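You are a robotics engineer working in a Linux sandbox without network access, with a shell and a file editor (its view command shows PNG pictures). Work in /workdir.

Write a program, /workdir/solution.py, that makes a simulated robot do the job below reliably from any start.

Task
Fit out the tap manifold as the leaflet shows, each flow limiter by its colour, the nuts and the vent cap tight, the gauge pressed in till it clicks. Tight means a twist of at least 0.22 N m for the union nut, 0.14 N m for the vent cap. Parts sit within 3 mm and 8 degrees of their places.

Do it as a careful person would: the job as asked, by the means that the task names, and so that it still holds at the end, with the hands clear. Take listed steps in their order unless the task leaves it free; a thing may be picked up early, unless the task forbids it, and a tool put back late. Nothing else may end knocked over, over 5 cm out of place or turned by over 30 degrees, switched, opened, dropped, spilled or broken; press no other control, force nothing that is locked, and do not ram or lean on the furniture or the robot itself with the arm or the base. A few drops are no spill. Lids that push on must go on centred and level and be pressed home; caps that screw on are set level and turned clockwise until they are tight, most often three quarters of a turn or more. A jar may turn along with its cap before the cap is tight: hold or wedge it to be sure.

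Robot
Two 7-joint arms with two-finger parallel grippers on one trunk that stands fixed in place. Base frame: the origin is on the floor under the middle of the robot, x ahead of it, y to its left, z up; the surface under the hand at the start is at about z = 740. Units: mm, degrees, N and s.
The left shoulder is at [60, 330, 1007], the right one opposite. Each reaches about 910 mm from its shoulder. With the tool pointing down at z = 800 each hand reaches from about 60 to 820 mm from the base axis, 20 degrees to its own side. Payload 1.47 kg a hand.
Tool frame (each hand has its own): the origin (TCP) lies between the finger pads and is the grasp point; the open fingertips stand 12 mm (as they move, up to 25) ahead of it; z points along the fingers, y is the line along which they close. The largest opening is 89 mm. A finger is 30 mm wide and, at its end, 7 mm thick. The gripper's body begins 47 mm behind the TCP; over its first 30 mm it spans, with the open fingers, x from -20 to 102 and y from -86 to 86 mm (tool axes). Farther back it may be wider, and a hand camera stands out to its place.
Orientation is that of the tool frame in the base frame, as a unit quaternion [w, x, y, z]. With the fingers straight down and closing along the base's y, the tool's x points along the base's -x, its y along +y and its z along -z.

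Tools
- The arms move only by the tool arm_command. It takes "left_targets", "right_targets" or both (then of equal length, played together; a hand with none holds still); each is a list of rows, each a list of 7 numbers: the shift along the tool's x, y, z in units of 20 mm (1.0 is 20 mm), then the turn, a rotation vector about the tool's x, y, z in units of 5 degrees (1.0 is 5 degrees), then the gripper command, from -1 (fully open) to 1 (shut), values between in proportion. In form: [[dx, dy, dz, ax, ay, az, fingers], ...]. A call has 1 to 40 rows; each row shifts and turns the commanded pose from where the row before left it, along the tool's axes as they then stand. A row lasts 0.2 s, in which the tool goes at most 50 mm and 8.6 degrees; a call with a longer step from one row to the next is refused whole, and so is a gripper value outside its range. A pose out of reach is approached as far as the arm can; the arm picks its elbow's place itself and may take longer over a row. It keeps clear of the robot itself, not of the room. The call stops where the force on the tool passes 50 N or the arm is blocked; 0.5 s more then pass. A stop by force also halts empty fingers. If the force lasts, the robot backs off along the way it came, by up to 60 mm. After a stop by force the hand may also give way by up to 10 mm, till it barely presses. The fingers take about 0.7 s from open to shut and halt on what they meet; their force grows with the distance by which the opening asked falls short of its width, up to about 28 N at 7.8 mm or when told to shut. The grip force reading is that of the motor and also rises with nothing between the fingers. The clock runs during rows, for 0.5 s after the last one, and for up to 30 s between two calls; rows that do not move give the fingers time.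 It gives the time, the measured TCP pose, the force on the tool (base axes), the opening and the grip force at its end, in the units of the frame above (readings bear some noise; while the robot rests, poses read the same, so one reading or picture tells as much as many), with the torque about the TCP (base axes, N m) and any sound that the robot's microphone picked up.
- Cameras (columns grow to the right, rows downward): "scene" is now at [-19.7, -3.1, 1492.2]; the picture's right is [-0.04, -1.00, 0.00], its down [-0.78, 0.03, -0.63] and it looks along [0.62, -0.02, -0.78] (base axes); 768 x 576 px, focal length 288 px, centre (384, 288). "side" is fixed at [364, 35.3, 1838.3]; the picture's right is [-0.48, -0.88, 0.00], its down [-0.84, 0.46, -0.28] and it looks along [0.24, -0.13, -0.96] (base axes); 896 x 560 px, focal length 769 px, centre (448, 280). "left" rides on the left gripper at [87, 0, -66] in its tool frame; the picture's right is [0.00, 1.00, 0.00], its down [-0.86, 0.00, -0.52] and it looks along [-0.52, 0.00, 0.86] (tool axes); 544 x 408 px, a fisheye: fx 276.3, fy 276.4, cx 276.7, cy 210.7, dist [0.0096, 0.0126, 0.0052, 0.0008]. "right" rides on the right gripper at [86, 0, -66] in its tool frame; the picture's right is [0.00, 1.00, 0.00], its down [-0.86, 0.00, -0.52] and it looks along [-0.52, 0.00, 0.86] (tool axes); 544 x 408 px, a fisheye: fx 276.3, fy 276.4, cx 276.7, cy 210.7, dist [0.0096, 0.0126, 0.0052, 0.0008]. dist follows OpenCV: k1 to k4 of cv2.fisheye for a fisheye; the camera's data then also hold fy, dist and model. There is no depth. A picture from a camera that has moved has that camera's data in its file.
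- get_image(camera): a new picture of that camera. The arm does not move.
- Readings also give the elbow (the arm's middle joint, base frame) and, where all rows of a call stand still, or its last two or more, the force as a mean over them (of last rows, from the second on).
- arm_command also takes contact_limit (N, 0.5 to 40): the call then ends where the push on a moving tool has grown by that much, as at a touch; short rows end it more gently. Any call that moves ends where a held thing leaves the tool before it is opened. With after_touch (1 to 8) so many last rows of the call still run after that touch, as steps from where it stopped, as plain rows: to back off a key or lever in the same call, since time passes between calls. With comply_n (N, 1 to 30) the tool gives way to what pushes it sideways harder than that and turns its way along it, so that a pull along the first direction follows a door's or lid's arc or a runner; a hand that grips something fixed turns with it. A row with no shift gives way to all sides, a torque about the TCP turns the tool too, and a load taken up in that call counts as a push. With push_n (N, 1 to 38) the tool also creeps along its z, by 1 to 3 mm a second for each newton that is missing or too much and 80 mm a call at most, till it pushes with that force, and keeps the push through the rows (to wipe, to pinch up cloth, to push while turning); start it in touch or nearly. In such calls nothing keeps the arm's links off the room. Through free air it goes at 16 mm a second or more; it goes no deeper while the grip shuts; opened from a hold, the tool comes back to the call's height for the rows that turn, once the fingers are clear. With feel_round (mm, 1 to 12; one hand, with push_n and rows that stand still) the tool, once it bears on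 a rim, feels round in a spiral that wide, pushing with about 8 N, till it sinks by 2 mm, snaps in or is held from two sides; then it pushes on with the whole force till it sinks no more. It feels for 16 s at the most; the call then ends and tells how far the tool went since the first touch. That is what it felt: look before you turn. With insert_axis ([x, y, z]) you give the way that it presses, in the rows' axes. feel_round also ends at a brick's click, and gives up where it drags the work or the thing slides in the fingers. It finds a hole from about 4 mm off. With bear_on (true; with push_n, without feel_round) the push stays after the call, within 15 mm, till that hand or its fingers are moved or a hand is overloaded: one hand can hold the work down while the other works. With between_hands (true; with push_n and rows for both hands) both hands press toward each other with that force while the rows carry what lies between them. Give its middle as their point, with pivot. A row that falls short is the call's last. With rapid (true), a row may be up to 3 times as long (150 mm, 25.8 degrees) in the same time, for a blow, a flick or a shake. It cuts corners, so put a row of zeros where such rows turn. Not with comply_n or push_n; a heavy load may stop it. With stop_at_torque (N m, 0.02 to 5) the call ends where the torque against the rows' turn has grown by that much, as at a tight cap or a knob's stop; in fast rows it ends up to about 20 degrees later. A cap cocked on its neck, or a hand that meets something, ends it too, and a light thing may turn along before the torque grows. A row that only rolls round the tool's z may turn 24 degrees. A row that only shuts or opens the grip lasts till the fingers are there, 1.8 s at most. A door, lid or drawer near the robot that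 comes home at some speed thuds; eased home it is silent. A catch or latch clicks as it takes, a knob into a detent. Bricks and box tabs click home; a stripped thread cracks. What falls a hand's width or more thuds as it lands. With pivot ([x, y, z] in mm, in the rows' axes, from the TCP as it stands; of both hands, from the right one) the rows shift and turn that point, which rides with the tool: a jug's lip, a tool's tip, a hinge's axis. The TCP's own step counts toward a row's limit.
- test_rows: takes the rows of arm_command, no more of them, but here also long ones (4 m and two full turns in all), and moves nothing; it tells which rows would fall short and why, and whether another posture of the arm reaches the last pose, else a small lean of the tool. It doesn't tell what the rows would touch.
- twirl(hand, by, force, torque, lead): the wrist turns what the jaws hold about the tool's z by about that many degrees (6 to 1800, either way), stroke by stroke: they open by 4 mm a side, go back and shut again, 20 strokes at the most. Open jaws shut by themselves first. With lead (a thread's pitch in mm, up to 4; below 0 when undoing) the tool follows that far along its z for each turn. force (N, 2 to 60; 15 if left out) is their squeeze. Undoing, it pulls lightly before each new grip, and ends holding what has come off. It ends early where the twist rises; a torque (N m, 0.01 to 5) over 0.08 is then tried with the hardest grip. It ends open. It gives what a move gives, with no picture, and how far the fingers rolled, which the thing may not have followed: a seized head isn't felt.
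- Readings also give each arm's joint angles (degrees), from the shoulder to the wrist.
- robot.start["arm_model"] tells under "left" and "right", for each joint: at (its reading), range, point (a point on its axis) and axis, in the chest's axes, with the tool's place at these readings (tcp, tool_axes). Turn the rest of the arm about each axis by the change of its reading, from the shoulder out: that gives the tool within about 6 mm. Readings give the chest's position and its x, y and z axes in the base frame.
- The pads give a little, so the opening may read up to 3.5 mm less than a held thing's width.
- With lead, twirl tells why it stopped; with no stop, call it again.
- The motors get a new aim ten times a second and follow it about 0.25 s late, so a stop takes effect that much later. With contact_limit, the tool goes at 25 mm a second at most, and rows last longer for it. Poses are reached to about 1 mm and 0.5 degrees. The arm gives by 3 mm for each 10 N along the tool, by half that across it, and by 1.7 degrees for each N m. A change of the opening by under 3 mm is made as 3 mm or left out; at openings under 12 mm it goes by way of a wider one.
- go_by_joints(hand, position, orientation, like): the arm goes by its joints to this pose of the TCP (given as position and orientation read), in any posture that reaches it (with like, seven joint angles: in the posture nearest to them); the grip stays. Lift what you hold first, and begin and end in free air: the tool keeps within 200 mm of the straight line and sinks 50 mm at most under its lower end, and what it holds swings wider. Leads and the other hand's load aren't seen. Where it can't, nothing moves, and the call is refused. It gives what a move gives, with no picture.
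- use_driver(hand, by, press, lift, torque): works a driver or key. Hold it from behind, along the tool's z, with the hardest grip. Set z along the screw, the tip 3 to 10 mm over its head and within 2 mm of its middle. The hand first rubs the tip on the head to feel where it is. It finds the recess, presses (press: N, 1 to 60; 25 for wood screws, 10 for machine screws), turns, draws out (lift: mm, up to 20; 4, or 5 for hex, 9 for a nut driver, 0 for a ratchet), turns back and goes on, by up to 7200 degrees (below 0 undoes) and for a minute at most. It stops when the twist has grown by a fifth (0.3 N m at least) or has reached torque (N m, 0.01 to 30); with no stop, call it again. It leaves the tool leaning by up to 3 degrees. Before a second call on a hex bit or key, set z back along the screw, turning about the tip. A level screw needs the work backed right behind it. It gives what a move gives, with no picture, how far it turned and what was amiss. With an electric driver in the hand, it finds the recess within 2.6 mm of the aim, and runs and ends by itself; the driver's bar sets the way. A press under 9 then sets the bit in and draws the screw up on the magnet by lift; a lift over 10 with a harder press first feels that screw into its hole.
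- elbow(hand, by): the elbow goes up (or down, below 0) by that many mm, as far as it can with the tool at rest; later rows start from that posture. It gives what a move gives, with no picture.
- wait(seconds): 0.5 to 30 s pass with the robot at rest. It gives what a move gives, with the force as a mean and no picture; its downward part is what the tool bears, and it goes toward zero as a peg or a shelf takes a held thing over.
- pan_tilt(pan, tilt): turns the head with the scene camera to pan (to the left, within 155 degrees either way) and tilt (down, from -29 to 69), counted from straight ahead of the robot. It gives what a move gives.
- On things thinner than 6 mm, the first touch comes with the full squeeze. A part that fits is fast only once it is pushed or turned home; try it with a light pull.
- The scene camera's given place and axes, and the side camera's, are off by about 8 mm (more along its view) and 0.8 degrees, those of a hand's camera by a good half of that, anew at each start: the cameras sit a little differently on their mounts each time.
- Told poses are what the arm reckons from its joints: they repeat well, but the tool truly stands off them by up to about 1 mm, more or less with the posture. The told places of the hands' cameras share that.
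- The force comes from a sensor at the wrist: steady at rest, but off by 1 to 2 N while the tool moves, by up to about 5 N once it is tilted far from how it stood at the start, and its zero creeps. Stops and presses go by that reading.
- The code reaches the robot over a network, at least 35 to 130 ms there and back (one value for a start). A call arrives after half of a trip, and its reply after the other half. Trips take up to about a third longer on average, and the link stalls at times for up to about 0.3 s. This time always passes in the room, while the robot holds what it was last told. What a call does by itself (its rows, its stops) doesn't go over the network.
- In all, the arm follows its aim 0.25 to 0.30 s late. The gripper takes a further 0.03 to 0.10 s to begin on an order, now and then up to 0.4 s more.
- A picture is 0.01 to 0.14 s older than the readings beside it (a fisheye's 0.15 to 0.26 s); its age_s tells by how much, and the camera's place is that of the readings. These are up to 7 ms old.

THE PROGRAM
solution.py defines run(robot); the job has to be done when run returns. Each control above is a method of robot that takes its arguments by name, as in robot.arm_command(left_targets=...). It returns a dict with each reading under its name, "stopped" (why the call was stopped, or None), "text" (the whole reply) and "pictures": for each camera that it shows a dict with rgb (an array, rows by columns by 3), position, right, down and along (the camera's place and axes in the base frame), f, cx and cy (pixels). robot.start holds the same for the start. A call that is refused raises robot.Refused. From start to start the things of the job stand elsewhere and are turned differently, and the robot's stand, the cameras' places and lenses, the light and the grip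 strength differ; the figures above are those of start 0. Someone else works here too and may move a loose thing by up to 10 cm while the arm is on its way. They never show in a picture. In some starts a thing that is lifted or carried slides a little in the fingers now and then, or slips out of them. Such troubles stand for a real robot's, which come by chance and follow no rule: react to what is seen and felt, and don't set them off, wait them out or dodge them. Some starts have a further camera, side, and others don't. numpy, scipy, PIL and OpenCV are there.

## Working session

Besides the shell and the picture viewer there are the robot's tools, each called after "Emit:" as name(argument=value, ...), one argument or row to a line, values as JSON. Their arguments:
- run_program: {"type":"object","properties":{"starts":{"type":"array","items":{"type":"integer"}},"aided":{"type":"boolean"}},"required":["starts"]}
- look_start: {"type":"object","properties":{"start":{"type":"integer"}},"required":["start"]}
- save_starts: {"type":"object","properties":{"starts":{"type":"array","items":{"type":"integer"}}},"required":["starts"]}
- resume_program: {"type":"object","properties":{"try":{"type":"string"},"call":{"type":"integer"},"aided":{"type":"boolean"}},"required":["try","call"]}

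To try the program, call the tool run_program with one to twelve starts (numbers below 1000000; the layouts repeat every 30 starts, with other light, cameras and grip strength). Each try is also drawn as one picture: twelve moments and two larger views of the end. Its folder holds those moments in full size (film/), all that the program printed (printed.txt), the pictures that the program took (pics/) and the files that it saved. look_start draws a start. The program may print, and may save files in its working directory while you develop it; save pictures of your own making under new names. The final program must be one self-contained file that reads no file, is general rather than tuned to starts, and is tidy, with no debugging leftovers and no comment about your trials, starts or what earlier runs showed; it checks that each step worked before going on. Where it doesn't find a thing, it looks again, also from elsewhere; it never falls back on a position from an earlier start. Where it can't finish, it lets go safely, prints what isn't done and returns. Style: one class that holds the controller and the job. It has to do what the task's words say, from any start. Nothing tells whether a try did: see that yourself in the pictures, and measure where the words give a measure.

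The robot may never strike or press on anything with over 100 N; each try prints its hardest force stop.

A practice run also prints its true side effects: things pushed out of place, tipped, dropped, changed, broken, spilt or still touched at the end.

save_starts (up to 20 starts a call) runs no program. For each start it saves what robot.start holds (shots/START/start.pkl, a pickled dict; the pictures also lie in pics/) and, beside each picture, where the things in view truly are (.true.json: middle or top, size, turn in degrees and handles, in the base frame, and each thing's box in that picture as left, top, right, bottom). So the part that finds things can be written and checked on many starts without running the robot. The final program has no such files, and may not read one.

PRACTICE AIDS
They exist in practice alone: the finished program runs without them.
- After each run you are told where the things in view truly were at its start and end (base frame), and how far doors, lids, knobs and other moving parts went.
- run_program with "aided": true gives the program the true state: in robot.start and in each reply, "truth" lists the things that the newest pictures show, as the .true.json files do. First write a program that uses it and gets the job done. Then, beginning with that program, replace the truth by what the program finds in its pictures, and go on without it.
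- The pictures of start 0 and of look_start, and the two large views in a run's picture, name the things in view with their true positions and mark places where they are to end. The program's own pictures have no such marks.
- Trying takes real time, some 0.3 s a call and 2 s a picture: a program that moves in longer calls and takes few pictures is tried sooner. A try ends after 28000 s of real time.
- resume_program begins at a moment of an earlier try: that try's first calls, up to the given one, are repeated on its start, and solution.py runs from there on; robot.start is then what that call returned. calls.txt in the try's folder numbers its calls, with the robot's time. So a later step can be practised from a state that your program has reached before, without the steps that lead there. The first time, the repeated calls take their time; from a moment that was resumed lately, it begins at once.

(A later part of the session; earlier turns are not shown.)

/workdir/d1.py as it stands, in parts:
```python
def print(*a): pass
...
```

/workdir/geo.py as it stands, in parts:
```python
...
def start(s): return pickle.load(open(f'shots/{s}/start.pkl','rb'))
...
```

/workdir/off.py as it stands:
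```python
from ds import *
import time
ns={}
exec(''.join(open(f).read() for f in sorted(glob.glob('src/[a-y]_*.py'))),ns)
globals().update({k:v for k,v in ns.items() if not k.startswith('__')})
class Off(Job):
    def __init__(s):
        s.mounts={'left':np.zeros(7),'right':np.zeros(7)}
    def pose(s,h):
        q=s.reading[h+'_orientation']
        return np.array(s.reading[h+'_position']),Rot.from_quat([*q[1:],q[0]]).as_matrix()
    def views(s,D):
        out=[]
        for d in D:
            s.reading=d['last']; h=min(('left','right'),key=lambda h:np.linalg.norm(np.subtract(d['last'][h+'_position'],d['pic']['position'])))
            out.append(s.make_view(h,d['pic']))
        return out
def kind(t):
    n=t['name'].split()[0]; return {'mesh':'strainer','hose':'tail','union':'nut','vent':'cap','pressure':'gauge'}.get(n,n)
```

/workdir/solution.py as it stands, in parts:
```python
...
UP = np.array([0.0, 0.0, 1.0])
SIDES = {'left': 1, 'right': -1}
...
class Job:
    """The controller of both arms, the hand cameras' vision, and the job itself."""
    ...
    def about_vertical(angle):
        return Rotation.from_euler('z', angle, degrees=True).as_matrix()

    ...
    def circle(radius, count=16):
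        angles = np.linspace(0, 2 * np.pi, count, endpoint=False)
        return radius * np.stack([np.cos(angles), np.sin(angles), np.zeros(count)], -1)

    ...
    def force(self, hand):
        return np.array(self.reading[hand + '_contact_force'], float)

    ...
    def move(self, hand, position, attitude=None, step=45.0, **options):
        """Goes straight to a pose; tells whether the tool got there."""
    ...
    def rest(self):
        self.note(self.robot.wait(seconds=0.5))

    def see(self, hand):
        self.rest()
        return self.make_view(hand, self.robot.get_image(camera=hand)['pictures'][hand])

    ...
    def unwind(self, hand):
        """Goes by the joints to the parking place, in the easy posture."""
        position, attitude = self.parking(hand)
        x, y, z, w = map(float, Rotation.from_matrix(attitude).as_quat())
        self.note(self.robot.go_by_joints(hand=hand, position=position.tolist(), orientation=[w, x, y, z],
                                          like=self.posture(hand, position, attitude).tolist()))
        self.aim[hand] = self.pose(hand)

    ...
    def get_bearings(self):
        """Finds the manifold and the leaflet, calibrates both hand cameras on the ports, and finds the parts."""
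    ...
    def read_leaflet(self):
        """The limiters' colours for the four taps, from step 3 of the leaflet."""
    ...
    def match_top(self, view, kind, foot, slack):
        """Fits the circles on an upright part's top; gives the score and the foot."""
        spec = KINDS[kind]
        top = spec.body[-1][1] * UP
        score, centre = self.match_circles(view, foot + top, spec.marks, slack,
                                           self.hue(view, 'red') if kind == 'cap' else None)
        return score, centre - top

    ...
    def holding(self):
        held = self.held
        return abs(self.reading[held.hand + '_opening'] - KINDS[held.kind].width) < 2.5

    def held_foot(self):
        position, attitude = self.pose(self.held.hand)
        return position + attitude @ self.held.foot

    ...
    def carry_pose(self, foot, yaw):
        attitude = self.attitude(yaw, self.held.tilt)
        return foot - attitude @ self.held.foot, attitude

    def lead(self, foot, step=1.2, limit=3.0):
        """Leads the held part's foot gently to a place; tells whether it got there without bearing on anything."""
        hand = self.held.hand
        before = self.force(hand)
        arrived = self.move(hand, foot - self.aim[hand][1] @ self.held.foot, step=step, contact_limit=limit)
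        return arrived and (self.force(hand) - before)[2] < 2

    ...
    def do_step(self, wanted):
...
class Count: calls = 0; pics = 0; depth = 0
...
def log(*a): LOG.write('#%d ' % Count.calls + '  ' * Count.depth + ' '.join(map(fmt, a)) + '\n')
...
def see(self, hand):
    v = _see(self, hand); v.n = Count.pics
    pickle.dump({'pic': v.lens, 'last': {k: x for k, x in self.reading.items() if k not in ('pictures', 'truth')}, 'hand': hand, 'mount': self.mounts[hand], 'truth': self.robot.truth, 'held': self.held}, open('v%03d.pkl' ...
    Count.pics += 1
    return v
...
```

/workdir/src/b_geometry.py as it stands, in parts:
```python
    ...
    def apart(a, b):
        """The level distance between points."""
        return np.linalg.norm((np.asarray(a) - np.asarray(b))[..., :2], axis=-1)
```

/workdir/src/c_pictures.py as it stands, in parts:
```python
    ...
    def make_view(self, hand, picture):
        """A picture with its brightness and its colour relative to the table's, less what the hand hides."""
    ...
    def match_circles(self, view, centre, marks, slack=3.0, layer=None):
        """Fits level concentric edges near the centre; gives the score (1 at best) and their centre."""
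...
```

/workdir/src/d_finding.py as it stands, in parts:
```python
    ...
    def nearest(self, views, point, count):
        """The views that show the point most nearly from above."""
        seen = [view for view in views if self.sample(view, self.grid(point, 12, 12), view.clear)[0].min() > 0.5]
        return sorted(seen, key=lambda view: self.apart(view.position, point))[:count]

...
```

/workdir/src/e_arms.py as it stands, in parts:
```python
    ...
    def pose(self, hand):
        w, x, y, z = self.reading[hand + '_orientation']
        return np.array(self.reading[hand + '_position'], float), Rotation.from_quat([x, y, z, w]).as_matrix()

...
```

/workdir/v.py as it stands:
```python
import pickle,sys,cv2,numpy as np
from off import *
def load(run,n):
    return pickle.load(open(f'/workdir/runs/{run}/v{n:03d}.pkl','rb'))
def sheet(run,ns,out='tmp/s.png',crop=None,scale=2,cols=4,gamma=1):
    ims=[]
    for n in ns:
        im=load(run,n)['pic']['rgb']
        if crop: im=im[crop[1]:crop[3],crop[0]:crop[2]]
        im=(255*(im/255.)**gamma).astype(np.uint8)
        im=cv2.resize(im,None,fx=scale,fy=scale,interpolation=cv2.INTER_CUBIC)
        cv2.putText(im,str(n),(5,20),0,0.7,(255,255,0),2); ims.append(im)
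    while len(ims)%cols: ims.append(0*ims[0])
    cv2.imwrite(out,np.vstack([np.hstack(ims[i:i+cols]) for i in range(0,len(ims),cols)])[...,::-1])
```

View /workdir/tmp/s.png

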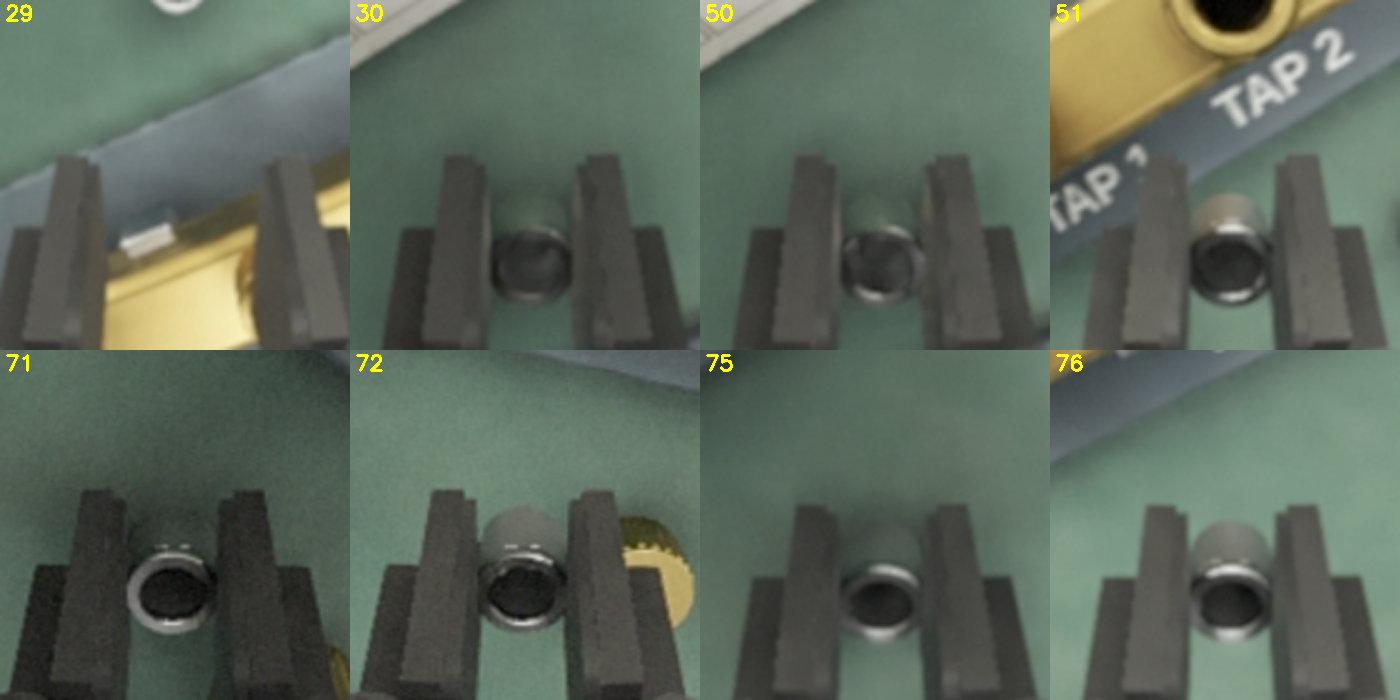

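```bash
cd /workdir; sed -n '300,351p' runs/017_start0/log.txt | cut -c1-170 | grep -v "  move .*stopped"; python - <<'E'
from v import *
sheet('017_start0',[87,88,91,92,116,117,149,150],crop=(207,190,347,330),scale=2.5,gamma=.7)
for n in [87,88,91,92,116,117,149,150]:
    d=load('017_start0',n); h=d['hand']; q=d['last'][h+'_orientation']; R=Rotation.from_quat([*q[1:],q[0]]).as_matrix()
    print(n,h,((np.array(d['pic']['position'])-d['last'][h+'_position'])@R).round(2),(np.array(d['pic']['along'])@R).round(4),d['pic'].get('age_s'),d['last'][h+'_opening'])
E
```

```text
#687     match_top v142 blue [ 622.2 -145.6  829.1] 5 -> (0.52 [ 622.7 -145.3  829.1])
#687     seen_in_hand v142 -> (0.52 [ 0.5 -0.1  0.1])
#687     circles v142 [ 684.7 -123.9  815. ] -> 0.83 [-0.9  0.3  0. ]
#687   enter [ 683.8 -123.6  815. ] 18.24
#691     lead [ 683.8 -123.6  812. ] -> True [ 683.7 -123.6  844.9] e[ 0.9  0.4 -0.8] F[0.5, 0.5, 0.6] T[-0.08, 0.12, -0.01] op15.6 
#691   release
#692     fingers right 26 -> None [ 683.7 -123.6  844.9] e[ 0.9  0.4 -0.8] F[0.5, 0.4, 0.6] T[-0.07, 0.12, -0.01] op25.5 
#697   match_top v143 blue [ 684.7 -123.9  811. ] 4 -> (0.49 [ 684.7 -123.9  811. ])
#697   verify right blue 3 18.24 15 -> True
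#697 install {kind=tail foot=[754.1 158.8 740. ] score=0.77} 2
#697   plan_carry {kind=tail foot=[754.1 158.8 740. ] score=0.77} [684.9 -57.8 820. ] 2 -> {cost=0.00 hand=left tilt=15 yaw=-13.87 goal_yaw=-31.83}
#697   pick {kind=tail foot=[754.1 158.8 740. ] score=0.77} {cost=0.00 hand=left tilt=15 yaw=-13.87 goal_yaw=-31.83}
#700     fingers left 24 -> None [398.6 468.9 997.8] e[-1.4 -1.1 -2.2] F[0.6, 0.3, 0.2] T[-0.03, 0.07, 0.0] op25.5 
#704     match_top v144 tail [752.9 158.5 740. ] 3 -> (0.80 [752.9 158.6 740. ])
#704     confirm {kind=tail foot=[752.9 158.6 740. ] score=0.77} {cost=0.00 hand=left tilt=15 yaw=-13.87 goal_yaw=-31.83} -> True
#708     fingers left 0 -> None [751.2 159.3 786.4] e[-0.4  0.4 -0.6] F[0.8, 0.3, 0.5] T[-0.01, 0.11, -0.02] op11.7 
#710     match_top v145 tail [752.9 158.7 740. ] 5 -> (0.79 [753.2 158.6 740. ])
#710     seen_in_hand v145 -> (0.79 [0.3 0.1 0.1])
#710   aim_at 2 -31.83
#715     match_top v146 tail [630.1 -23.5 829.2] 5 -> (0.83 [630.1 -24.2 829.2])
#715     seen_in_hand v146 -> (0.83 [0.4 0.6 0.1])
#715     circles v146 [685.2 -57.6 827. ] -> 0.45 [-0.5  0.1  0. ]
#715   enter [684.7 -57.5 815. ] -31.83
#720     lead [684.7 -57.5 820. ] -> True [682.8 -55.8 865.3] e[-0.4  0.7 -1.1] F[0.9, 0.3, -0.2] T[-0.01, 0.11, -0.03] op11.7 
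#720   release
#721     fingers left 22 -> None [683.1 -55.7 865.8] e[-0.1  0.8 -0.6] F[0.9, 0.2, 0.1] T[-0.01, 0.11, -0.03] op21.6 
#726   match_top v147 tail [685.2 -57.6 818. ] 4 -> (0.84 [684.4 -57.4 818. ])
#726   verify left tail 2 -31.83 15 -> True
#726 install {kind=tail foot=[580.3 285.6 740. ] score=0.68} 1
#726   plan_carry {kind=tail foot=[580.3 285.6 740. ] score=0.68} [684.9   8.2 820. ] 1 -> {cost=1.40 hand=right tilt=32 yaw=61.78 goal_yaw=28.41}
#726   pick {kind=tail foot=[580.3 285.6 740. ] score=0.68} {cost=1.40 hand=right tilt=32 yaw=61.78 goal_yaw=28.41}
#729     fingers right 24 -> None [ 401.9 -470.2 1000.2] e[ 1.9 -0.2  0.2] F[0.6, 0.3, 0.8] T[-0.04, 0.13, -0.01] op25.5 
#733     match_top v148 tail [579.4 283.7 740. ] 3 -> (0.80 [579.1 283.  740. ])
#733     confirm {kind=tail foot=[579.1 283.  740. ] score=0.68} {cost=1.40 hand=right tilt=32 yaw=61.78 goal_yaw=28.41} -> True
#737     fingers right 0 -> None [575.5 277.  785.7] e[-0.6 -0.3 -2.4] F[0.7, 0.2, 0.6] T[-0.05, 0.12, 0.05] op12.1 
#739     match_top v149 tail [579.  283.1 740. ] 5 -> (0.70 [578.  283.7 740. ])
#739     seen_in_hand v149 -> (0.70 [ 0.  -1.1  0. ])
#739   aim_at 1 28.41
#743     match_top v150 tail [645.1 -13.6 827.6] 5 -> (0.65 [645.3 -13.4 827.6])
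#743     seen_in_hand v150 -> (0.65 [ 0.2 -0.1  0.1])
#743     SETBACK aim_at the tail has slid in the fingers
#743   SETBACK install the tail has slid in the fingers
#743 free_spot [645.1 -13.6 827.6] -> [550. -20. 740.]
#743 set_down [550. -20. 740.] 32.30
#746   lead [550. -20. 736.] -> False [544.4 -24.3 785.9] e[0. 0. 0.] F[0.9, 0.1, 1.0] T[-0.07, 0.16, 0.02] op12.1 stopped in row 12 (right hand): the force on the tool c
#746   release
#747     fingers right 22 -> None [544.4 -24.4 785.8] e[ 0.  -0.1 -0.1] F[0.8, 0.4, 0.6] T[-0.07, 0.17, 0.01] op21.6 
#748 overview
#751   fingers left 20 -> None [398.3 468.6 997.3] e[-1.7 -1.4 -2.7] F[0.7, 0.3, 0.0] T[-0.04, 0.08, -0.01] op21.6 
#762   move left [705. 260. 920.] R -> False [703.3 261.9 916.4] e[0. 0. 0.] F[0.7, 0.5, -0.2] T[-0.04, 0.05, -0.04] op21.6 
#762   SETBACK overview the left hand did not get through
87 right [ 85.28   0.77 -65.72] [-5.161e-01 -6.000e-04  8.564e-01] 0.181 15.6
88 right [ 85.29   0.3  -65.89] [-5.166e-01  1.000e-04  8.563e-01] 0.193 15.6
91 left [ 8.632e+01  3.000e-02 -6.533e+01] [-5.150e-01  8.000e-04  8.572e-01] 0.226 16.1
92 left [ 86.03   0.65 -65.3 ] [-5.169e-01  7.000e-04  8.561e-01] 0.215 16.1
116 right [ 85.44   0.49 -65.75] [-5.165e-01  3.000e-04  8.563e-01] 0.181 15.6
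117 right [ 84.81   0.19 -65.91] [-5.160e-01 -8.000e-04  8.566e-01] 0.199 15.6
149 right [ 85.22  -0.72 -66.  ] [-0.5187  0.0019  0.8549] 0.192 12.1
150 right [ 85.08  -0.13 -66.41] [-0.517   0.0021  0.8559] 0.185 12.1
```

View /workdir/tmp/s.png

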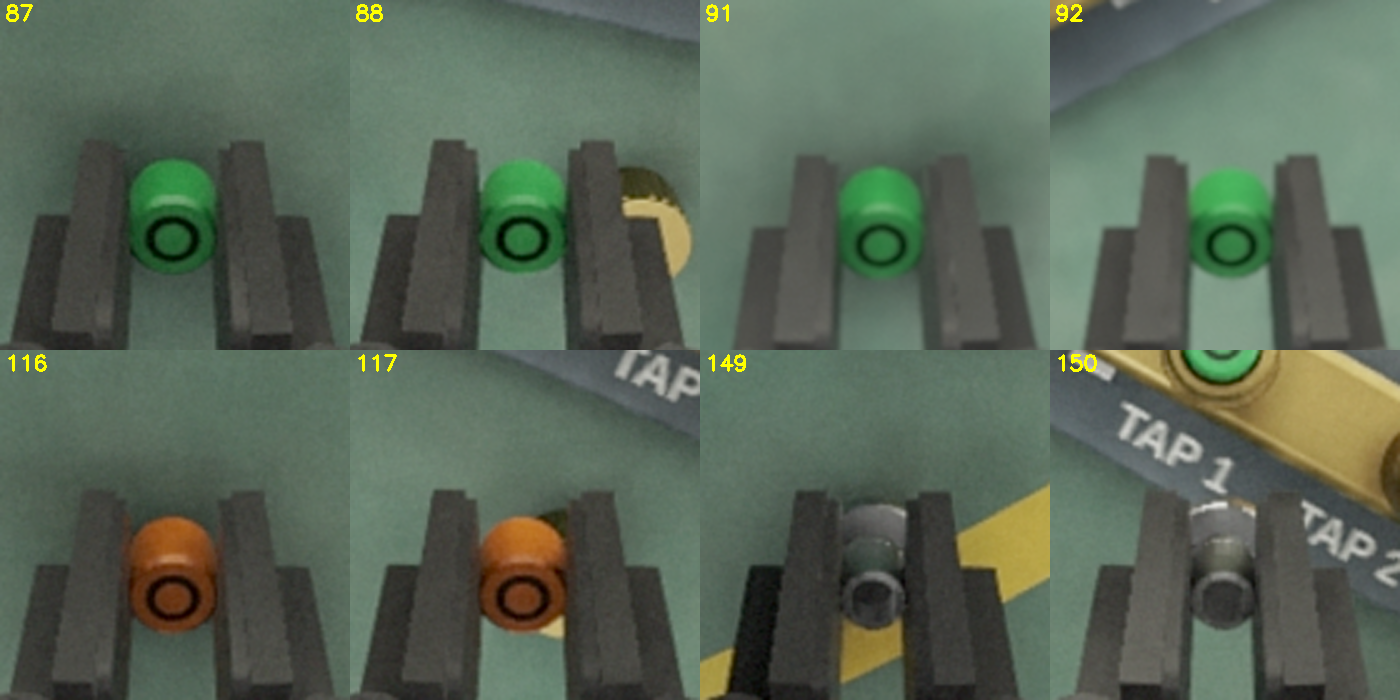

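```bash
cd /workdir; cat >> v.py <<'E'
class Replay(Off):
    def __init__(s,run,state=None):
        s.run_=run; st=sorted(glob.glob(f'/workdir/runs/{run}/state*.pkl'))
        vars(s).update(pickle.load(open(st[state or 0],'rb')))
        s.robot=SimpleNamespace(start=pickle.load(open(f'/workdir/runs/{run}/start.pkl','rb')))
    def view(s,n):
        d=load(s.run_,n); s.reading=d['last']; s.d=d; s.held=d['held']; s.mounts[d['hand']]=d['mount'] if d['mount'].any() else s.mounts[d['hand']]
        v=s.make_view(d['hand'],d['pic']); v.n=n; return v
E
cat > t5.py <<'E'
from v import *
np.set_printoptions(suppress=True,precision=2,linewidth=200)
j=Replay('017_start0')
rows={'left':[],'right':[]}
for n in range(0,75):
    v=j.view(n); h=v.hand; p,R=j.pose(h)
    off=(v.told[0]-p)@R
    res=[]
    for port in range(1,5):
        b=j.own_sockets[h][port]
        if j.nearest([v],b,1) and j.apart(v.position,b)<0.8*(v.position-b)[2]:
            sc,c=j.match_circles(v,b,[(8.85,1)],3)
            if sc>.7: res.append(c-b)
    rows[h].append((off,np.mean(res,0) if res else None,R,cv2.Rodrigues(R.T@v.told[1])[0].ravel()))
for h,r in rows.items():
    offs=np.array([x[0] for x in r]); m=offs.mean(0); print(h,m,offs.std(0),np.degrees(np.array([x[3] for x in r]).std(0)))
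    A=np.array([(R@(o-m))[:2] for o,res,R,_ in r if res is not None]); B=np.array([res[:2] for o,res,R,_ in r if res is not None])
    print(len(A),'std cam-tcp',A.std(0),'std res',B.std(0),'res if TCP used',(B-A).std(0))
E
python t5.py
```

```text
left [ 86.08   0.44 -65.56] [0.21 0.14 0.18] [0.06 0.05 0.04]
13 std cam-tcp [0.13 0.13] std res [0.2  0.25] res if TCP used [0.2  0.24]
right [ 85.23   0.31 -65.89] [0.22 0.38 0.31] [0.05 0.05 0.05]
18 std cam-tcp [0.22 0.28] std res [0.11 0.22] res if TCP used [0.26 0.34]
```

```bash
cd /workdir; cat > ed.py <<'E'
def sub(p,a,b,n=1):
    p='/workdir/src/'+p+'.py' if '/' not in p else p
    s=open(p).read(); assert s.count(a)>=1,('missing',p,a); assert n==0 or s.count(a)==n,('count',s.count(a),a)
    open(p,'w').write(s.replace(a,b))
E
python - <<'E'
from ed import sub
sub('a_head',"""        self.parked = set()
""","""        self.lens_places = {hand: [] for hand in SIDES}
        self.corrections = {hand: np.zeros(3) for hand in SIDES}
        self.parked = set()
""")
sub('e_arms',"""        self.aim[hand] = np.array(position, float), attitude
        if np.linalg.norm(self.pose(hand)[0] - position) > 4 + 0.4 * np.linalg.norm(self.force(hand)):
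            self.aim[hand] = self.pose(hand)
            return False
        return True
""","""        distance, (reached, turned) = np.linalg.norm(position - start), self.pose(hand)
        arrived = np.linalg.norm(reached - position) < 4 + 0.01 * distance + 0.4 * np.linalg.norm(self.force(hand))
        trust = min(1.0, distance / 150) if arrived else 1.0
        self.aim[hand] = position + trust * (reached - position), turned if trust > 0.5 else attitude
        return arrived
""")
sub('e_arms',"""        self.rest()
        return self.make_view(hand, self.robot.get_image(camera=hand)['pictures'][hand])
""","""        \"\"\"A view of the hand's camera, with the tool's pose by the camera's place, which is the steadier reading.\"\"\"
        self.rest()
        view = self.make_view(hand, self.robot.get_image(camera=hand)['pictures'][hand])
        position, attitude = self.pose(hand)
        self.lens_places[hand].append((view.told[0] - position) @ attitude)
        view.tool = self.aim[hand] = view.told[0] - attitude @ np.mean(self.lens_places[hand], 0), attitude
        return view
""")
sub('h_handling',"""        score, foot = self.match_top(view, self.held.kind, self.held_foot(), 5)
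        return score, (foot - self.held_foot()) @ self.pose(self.held.hand)[1]
""","""        position, attitude = view.tool
        score, foot = self.match_top(view, self.held.kind, position + attitude @ self.held.foot, 5)
        return score, (foot - position) @ attitude - self.held.foot
""")
sub('h_handling',"""        view = self.see(hand)
        position, attitude = self.pose(hand)
        self.held""","""        view = self.see(hand)
        position, attitude = view.tool
        self.held""")
sub('h_handling',"if not self.holding() or np.linalg.norm(self.held.seen) > 2.5:","if not self.holding():")
sub('h_handling',"if not self.holding() or np.linalg.norm(seen - self.held.seen) > 0.8:","if not self.holding():")
sub('h_handling',"""        for offset in np.vstack([np.zeros((2, 3)), self.circle(0.9, 6), self.circle(1.8, 8)]):
            self.move(hand, self.carry_pose(target + offset + (fit.entry + 3) * UP, yaw)[0], step=8)
            if not self.holding():
                break
            if self.lead(target + offset + fit.led * UP):
                return target + offset
""","""        for offset in np.vstack([np.zeros(3), -self.circle(0.8, 6), -self.circle(1.6, 10), -self.circle(2.4, 14)]):
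            place = target + self.about_vertical(yaw) @ (self.corrections[hand] + offset)
            self.move(hand, self.carry_pose(place + (fit.entry + 3) * UP, yaw)[0], step=8, contact_limit=5)
            if not self.holding():
                break
            if self.lead(place + fit.led * UP):
                self.corrections[hand] += 0.7 * offset * (self.held.kind == 'strainer')
                return place
""")
sub('z_dev',"""class Proxy:""","""_inst = Job.install
def inst(self, *a):
    pickle.dump({k: v for k, v in vars(self).items() if k not in ('robot', 'reading')}, open('state%04d.pkl' % Count.calls, 'wb'))
    return _inst(self, *a)
Job.install = inst
_enter = Job.enter
def enter(self, target, yaw, *a):
    c = Count.calls; out = _enter(self, target, yaw, *a); log('ENTERED', self.held.hand, self.held.kind, (out - target) @ self.about_vertical(yaw), 'calls', Count.calls - c); return out
Job.enter = enter
class Proxy:""")
sub('z_dev',"""    pickle.dump(dict(robot.start), open('start.pkl', 'wb'))
    try: Job(Proxy(robot)).run()
""","""    proxy = Proxy(robot)
    try:
        if RESUME:
            import base64, zlib
            Count.calls, start, st = pickle.loads(zlib.decompress(base64.b64decode(RESUME)))
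            now = dict(robot.start); proxy.start = start
            job = Job(proxy); vars(job).update(st)
            if 'left_position' in now: job.reading = now
            else: job.rest()
            pickle.dump(start, open('start.pkl', 'wb'))
            try: job.fit_out()
            except Setback as e: print('Not done:', e)
        else:
            pickle.dump(dict(robot.start), open('start.pkl', 'wb'))
            Job(proxy).run()
""")
sub('z_dev',"(r['stopped'] or '')[:90]","'STOP' + r['stopped'].split('):')[-1][:30] if r['stopped'] else ''")
sub('z_dev',"if name != 'move' or not out or np.linalg.norm(self.force(h)) > 2.5:","if (name != 'move' or not (out or k) or np.linalg.norm(self.force(h)) > 2.5) and (name != 'fingers' or a[1] == 0 or self.held is not None or np.linalg.norm(self.force(h)) > 2.5 or VERBOSE):")
sub('z_dev',"LOG = open","VERBOSE = False\nLOG = open")
sub('j_job',"""    def run(self):
        try:
            for hand in SIDES:
                self.unwind(hand)
            self.parked = set(SIDES)
            self.get_bearings()
            taps = range(1, 5)
            for wanted in (dict.fromkeys(taps, 'strainer'), dict(zip(taps, self.read_leaflet())),
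                           dict.fromkeys(taps, 'tail'), dict.fromkeys(taps, 'nut'), {0: 'gauge'}, {5: 'cap'}):
                self.do_step(wanted)
""","""    def fit_out(self):
        taps = range(1, 5)
        for wanted in (dict.fromkeys(taps, 'strainer'), dict(zip(taps, self.colours)),
                       dict.fromkeys(taps, 'tail'), dict.fromkeys(taps, 'nut'), {0: 'gauge'}, {5: 'cap'}):
            self.do_step(wanted)

    def run(self):
        try:
            for hand in SIDES:
                self.unwind(hand)
            self.parked = set(SIDES)
            self.get_bearings()
            self.colours = self.read_leaflet()
            self.fit_out()
""")
sub('a_head',"self.sockets = self.leaflet = self.held = None","self.sockets = self.leaflet = self.colours = self.held = None")
E
cat > mk.sh <<'E'
#!/bin/bash
# ./mk.sh | ./mk.sh final | ./mk.sh RUN CALL
cd /workdir
if [ "$1" = final ]; then cat src/[a-y]_*.py > solution.py; else cat src/*.py > solution.py
python - "$@" <<'P' >> solution.py
import sys,pickle,zlib,base64
if len(sys.argv)>2:
    r,c=sys.argv[1],int(sys.argv[2]); st=pickle.load(open(f'runs/{r}/start.pkl','rb'))
    for p in st['pictures'].values(): p.pop('rgb',None)
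    print('\nRESUME = %r'%base64.b64encode(zlib.compress(pickle.dumps((c,st,pickle.load(open(f'runs/{r}/state{c:04d}.pkl','rb')))))))
else: print('\nRESUME = None')
P
fi; python -m py_compile solution.py; wc -l solution.py
E
./mk.sh
```

```text
1162 solution.py
```

Emit:
run_program(
  starts=[0,1],
  aided=true,
)

```text
start 0: the program ran to its end; ended at 665 s after 565 calls; force stops 0; side effects: none; picture: runs/018_start0/film.png
truly, at the start (base frame, mm): mesh strainer middle [586.0, -69.0, 750.0], turned 119.0 degrees; green flow limiter middle [485.0, -173.0, 748.0], turned 85.0 degrees; hose tail middle [754.0, 160.0, 760.0], turned -25.0 degrees; mesh strainer middle [594.0, -207.0, 750.0], turned 133.0 degrees; orange flow limiter middle [432.0, -389.0, 748.0], turned 29.0 degrees; hose tail middle [432.0, 67.0, 760.0], turned 142.0 degrees; mesh strainer middle [767.0, 5.0, 750.0], turned -124.0 degrees; blue flow limiter middle [384.0, -225.0, 748.0], turned -61.0 degrees; hose tail middle [581.0, 284.0, 760.0], turned 44.0 degrees; mesh strainer middle [592.0, 29.0, 750.0], turned -68.0 degrees; green flow limiter middle [500.0, -375.0, 748.0], turned -174.0 degrees; hose tail middle [495.0, 56.0, 760.0], turned -52.0 degrees; union nut middle [586.0, -118.0, 752.0], turned -61.0 degrees; union nut middle [578.0, -252.0, 752.0], turned 178.0 degrees; union nut middle [585.0, -338.0, 752.0], turned 165.0 degrees; union nut middle [691.0, -440.0, 752.0], turned -161.0 degrees
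truly, at the end (base frame, mm): mesh strainer middle [686.0, -123.0, 801.0], turned 87.0 degrees; green flow limiter middle [686.0, 9.0, 819.0], turned 108.0 degrees; hose tail middle [754.0, 160.0, 760.0], turned -25.0 degrees; mesh strainer middle [686.0, -189.0, 801.0], turned 116.0 degrees; orange flow limiter middle [486.0, -252.0, 748.0], turned -12.0 degrees; hose tail middle [432.0, 67.0, 760.0], turned 142.0 degrees; mesh strainer middle [686.0, -56.0, 801.0], turned -127.0 degrees; blue flow limiter middle [384.0, -225.0, 748.0], turned -61.0 degrees; hose tail middle [581.0, 284.0, 760.0], turned 44.0 degrees; mesh strainer middle [686.0, 9.0, 801.0], turned -54.0 degrees; green flow limiter middle [686.0, -189.0, 819.0], turned -156.0 degrees; hose tail middle [495.0, 56.0, 760.0], turned -52.0 degrees; union nut middle [586.0, -118.0, 752.0], turned -61.0 degrees; union nut middle [578.0, -252.0, 752.0], turned 178.0 degrees; union nut middle [585.0, -338.0, 752.0], turned 165.0 degrees; union nut middle [691.0, -440.0, 752.0], turned -161.0 degrees
Setback: the right hand did not get through
Setback: the orange is not where it was
Setback: the orange is not where it was
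Setback: the orange is not where it was
Not done: the orange is not where it was

start 1: the program ran to its end; ended at 1502 s after 985 calls; force stops 0; side effects: none; picture: runs/018_start1/film.png
truly, at the start (base frame, mm): mesh strainer middle [603.0, 45.0, 750.0], turned -102.0 degrees; green flow limiter middle [457.0, -143.0, 748.0], turned 142.0 degrees; hose tail middle [614.0, 374.0, 760.0], turned -94.0 degrees; mesh strainer middle [781.0, 414.0, 750.0], turned -51.0 degrees; orange flow limiter middle [631.0, -372.0, 748.0], turned -50.0 degrees; hose tail middle [458.0, 355.0, 760.0], turned 39.0 degrees; mesh strainer middle [739.0, 232.0, 750.0], turned 13.0 degrees; blue flow limiter middle [454.0, -103.0, 748.0], turned 99.0 degrees; hose tail middle [571.0, 360.0, 760.0], turned -89.0 degrees; mesh strainer middle [553.0, 263.0, 750.0], turned -176.0 degrees; green flow limiter middle [513.0, -174.0, 748.0], turned -15.0 degrees; hose tail middle [524.0, 66.0, 760.0], turned 30.0 degrees; union nut middle [543.0, -45.0, 752.0], turned -174.0 degrees; union nut middle [583.0, -148.0, 752.0], turned 173.0 degrees; union nut middle [698.0, -279.0, 752.0], turned -18.0 degrees; union nut middle [570.0, -212.0, 752.0], turned -96.0 degrees
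truly, at the end (base frame, mm): mesh strainer middle [686.0, -89.0, 801.0], turned -127.0 degrees; green flow limiter middle [686.0, 109.0, 819.0], turned 172.0 degrees; hose tail middle [685.0, 109.0, 838.0], turned -105.0 degrees; mesh strainer middle [686.0, 109.0, 801.0], turned -77.0 degrees; orange flow limiter middle [686.0, 44.0, 819.0], turned -16.0 degrees; hose tail middle [686.0, -23.0, 838.0], turned 5.0 degrees; mesh strainer middle [686.0, -23.0, 801.0], turned -54.0 degrees; blue flow limiter middle [685.0, -23.0, 819.0], turned 96.0 degrees; hose tail middle [687.0, 44.0, 838.0], turned -118.0 degrees; mesh strainer middle [686.0, 43.0, 801.0], turned 162.0 degrees; green flow limiter middle [687.0, -89.0, 819.0], turned -13.0 degrees; hose tail middle [687.0, -89.0, 838.0], turned 9.0 degrees; union nut middle [686.0, 109.0, 821.0], turned -168.0 degrees; union nut middle [686.0, 43.0, 821.0], turned 170.0 degrees; union nut middle [686.0, -89.0, 821.0], turned -16.0 degrees; union nut middle [686.0, -23.0, 821.0], turned -94.0 degrees
Setback: the strainer was not gripped well
```

```bash
cd /workdir; ls -d runs/* | tail -3; for r in runs/018*; do echo $r; grep "ENTERED\|SETBACK\|verify.*False\|Error" $r/log.txt | cut -c1-150; done
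```

```text
runs/017_start0
runs/018_start0
runs/018_start1
runs/018_start0
#139   ENTERED left strainer [-0.8 -0.   0. ] calls 7
#175   ENTERED right strainer [0.4 0.7 0. ] calls 13
#202   ENTERED left strainer [-0.6  0.   0. ] calls 3
#261   ENTERED right strainer [-1.   1.4  0. ] calls 36
#285   ENTERED right green [-0.6  1.1  0. ] calls 3
#322   ENTERED left green [-0.2  0.7  0. ] calls 13
#343     SETBACK aim_at the right hand did not get through
#343   SETBACK install the right hand did not get through
#418     SETBACK pick the orange is not where it was
#418   SETBACK install the orange is not where it was
#491     SETBACK pick the orange is not where it was
#491   SETBACK install the orange is not where it was
#563     SETBACK pick the orange is not where it was
#563   SETBACK install the orange is not where it was
runs/018_start1
#128     SETBACK pick the strainer was not gripped well
#128   SETBACK install the strainer was not gripped well
#213   ENTERED left strainer [-0.8 -0.   0. ] calls 7
#240   ENTERED left strainer [-1.4 -0.   0. ] calls 6
#276   ENTERED right strainer [0.4 0.7 0. ] calls 13
#302   ENTERED left strainer [-1.1 -0.   0. ] calls 3
#331   ENTERED right orange [-0.5  0.5  0. ] calls 6
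#358   ENTERED right green [-0.5  0.5  0. ] calls 6
#385   ENTERED left green [-1.1  0.   0. ] calls 4
#414   ENTERED right blue [-0.5  0.5  0. ] calls 6
#442   ENTERED left tail [-1.1  0.   0. ] calls 5
#468   ENTERED left tail [-1.1 -0.   0. ] calls 5
#497   ENTERED right tail [0.3 0.5 0. ] calls 5
#525   ENTERED left tail [-1.1  0.   0. ] calls 5
#553   ENTERED right nut [0.3 0.5 0. ] calls 5
#608   verify right nut 4 21.02 15 -> False
#628   ENTERED right nut [0.3 0.5 0. ] calls 5
#689   verify right nut 2 30.76 15 -> False
#708   ENTERED right nut [0.3 0.5 0. ] calls 4
#764   verify right nut 3 26.09 15 -> False
#785   ENTERED left nut [-1.1  0.   0. ] calls 4
#860   ENTERED left gauge [-1.1  0.   0. ] calls 4
#904   ENTERED right cap [0.3 0.5 0. ] calls 4
```

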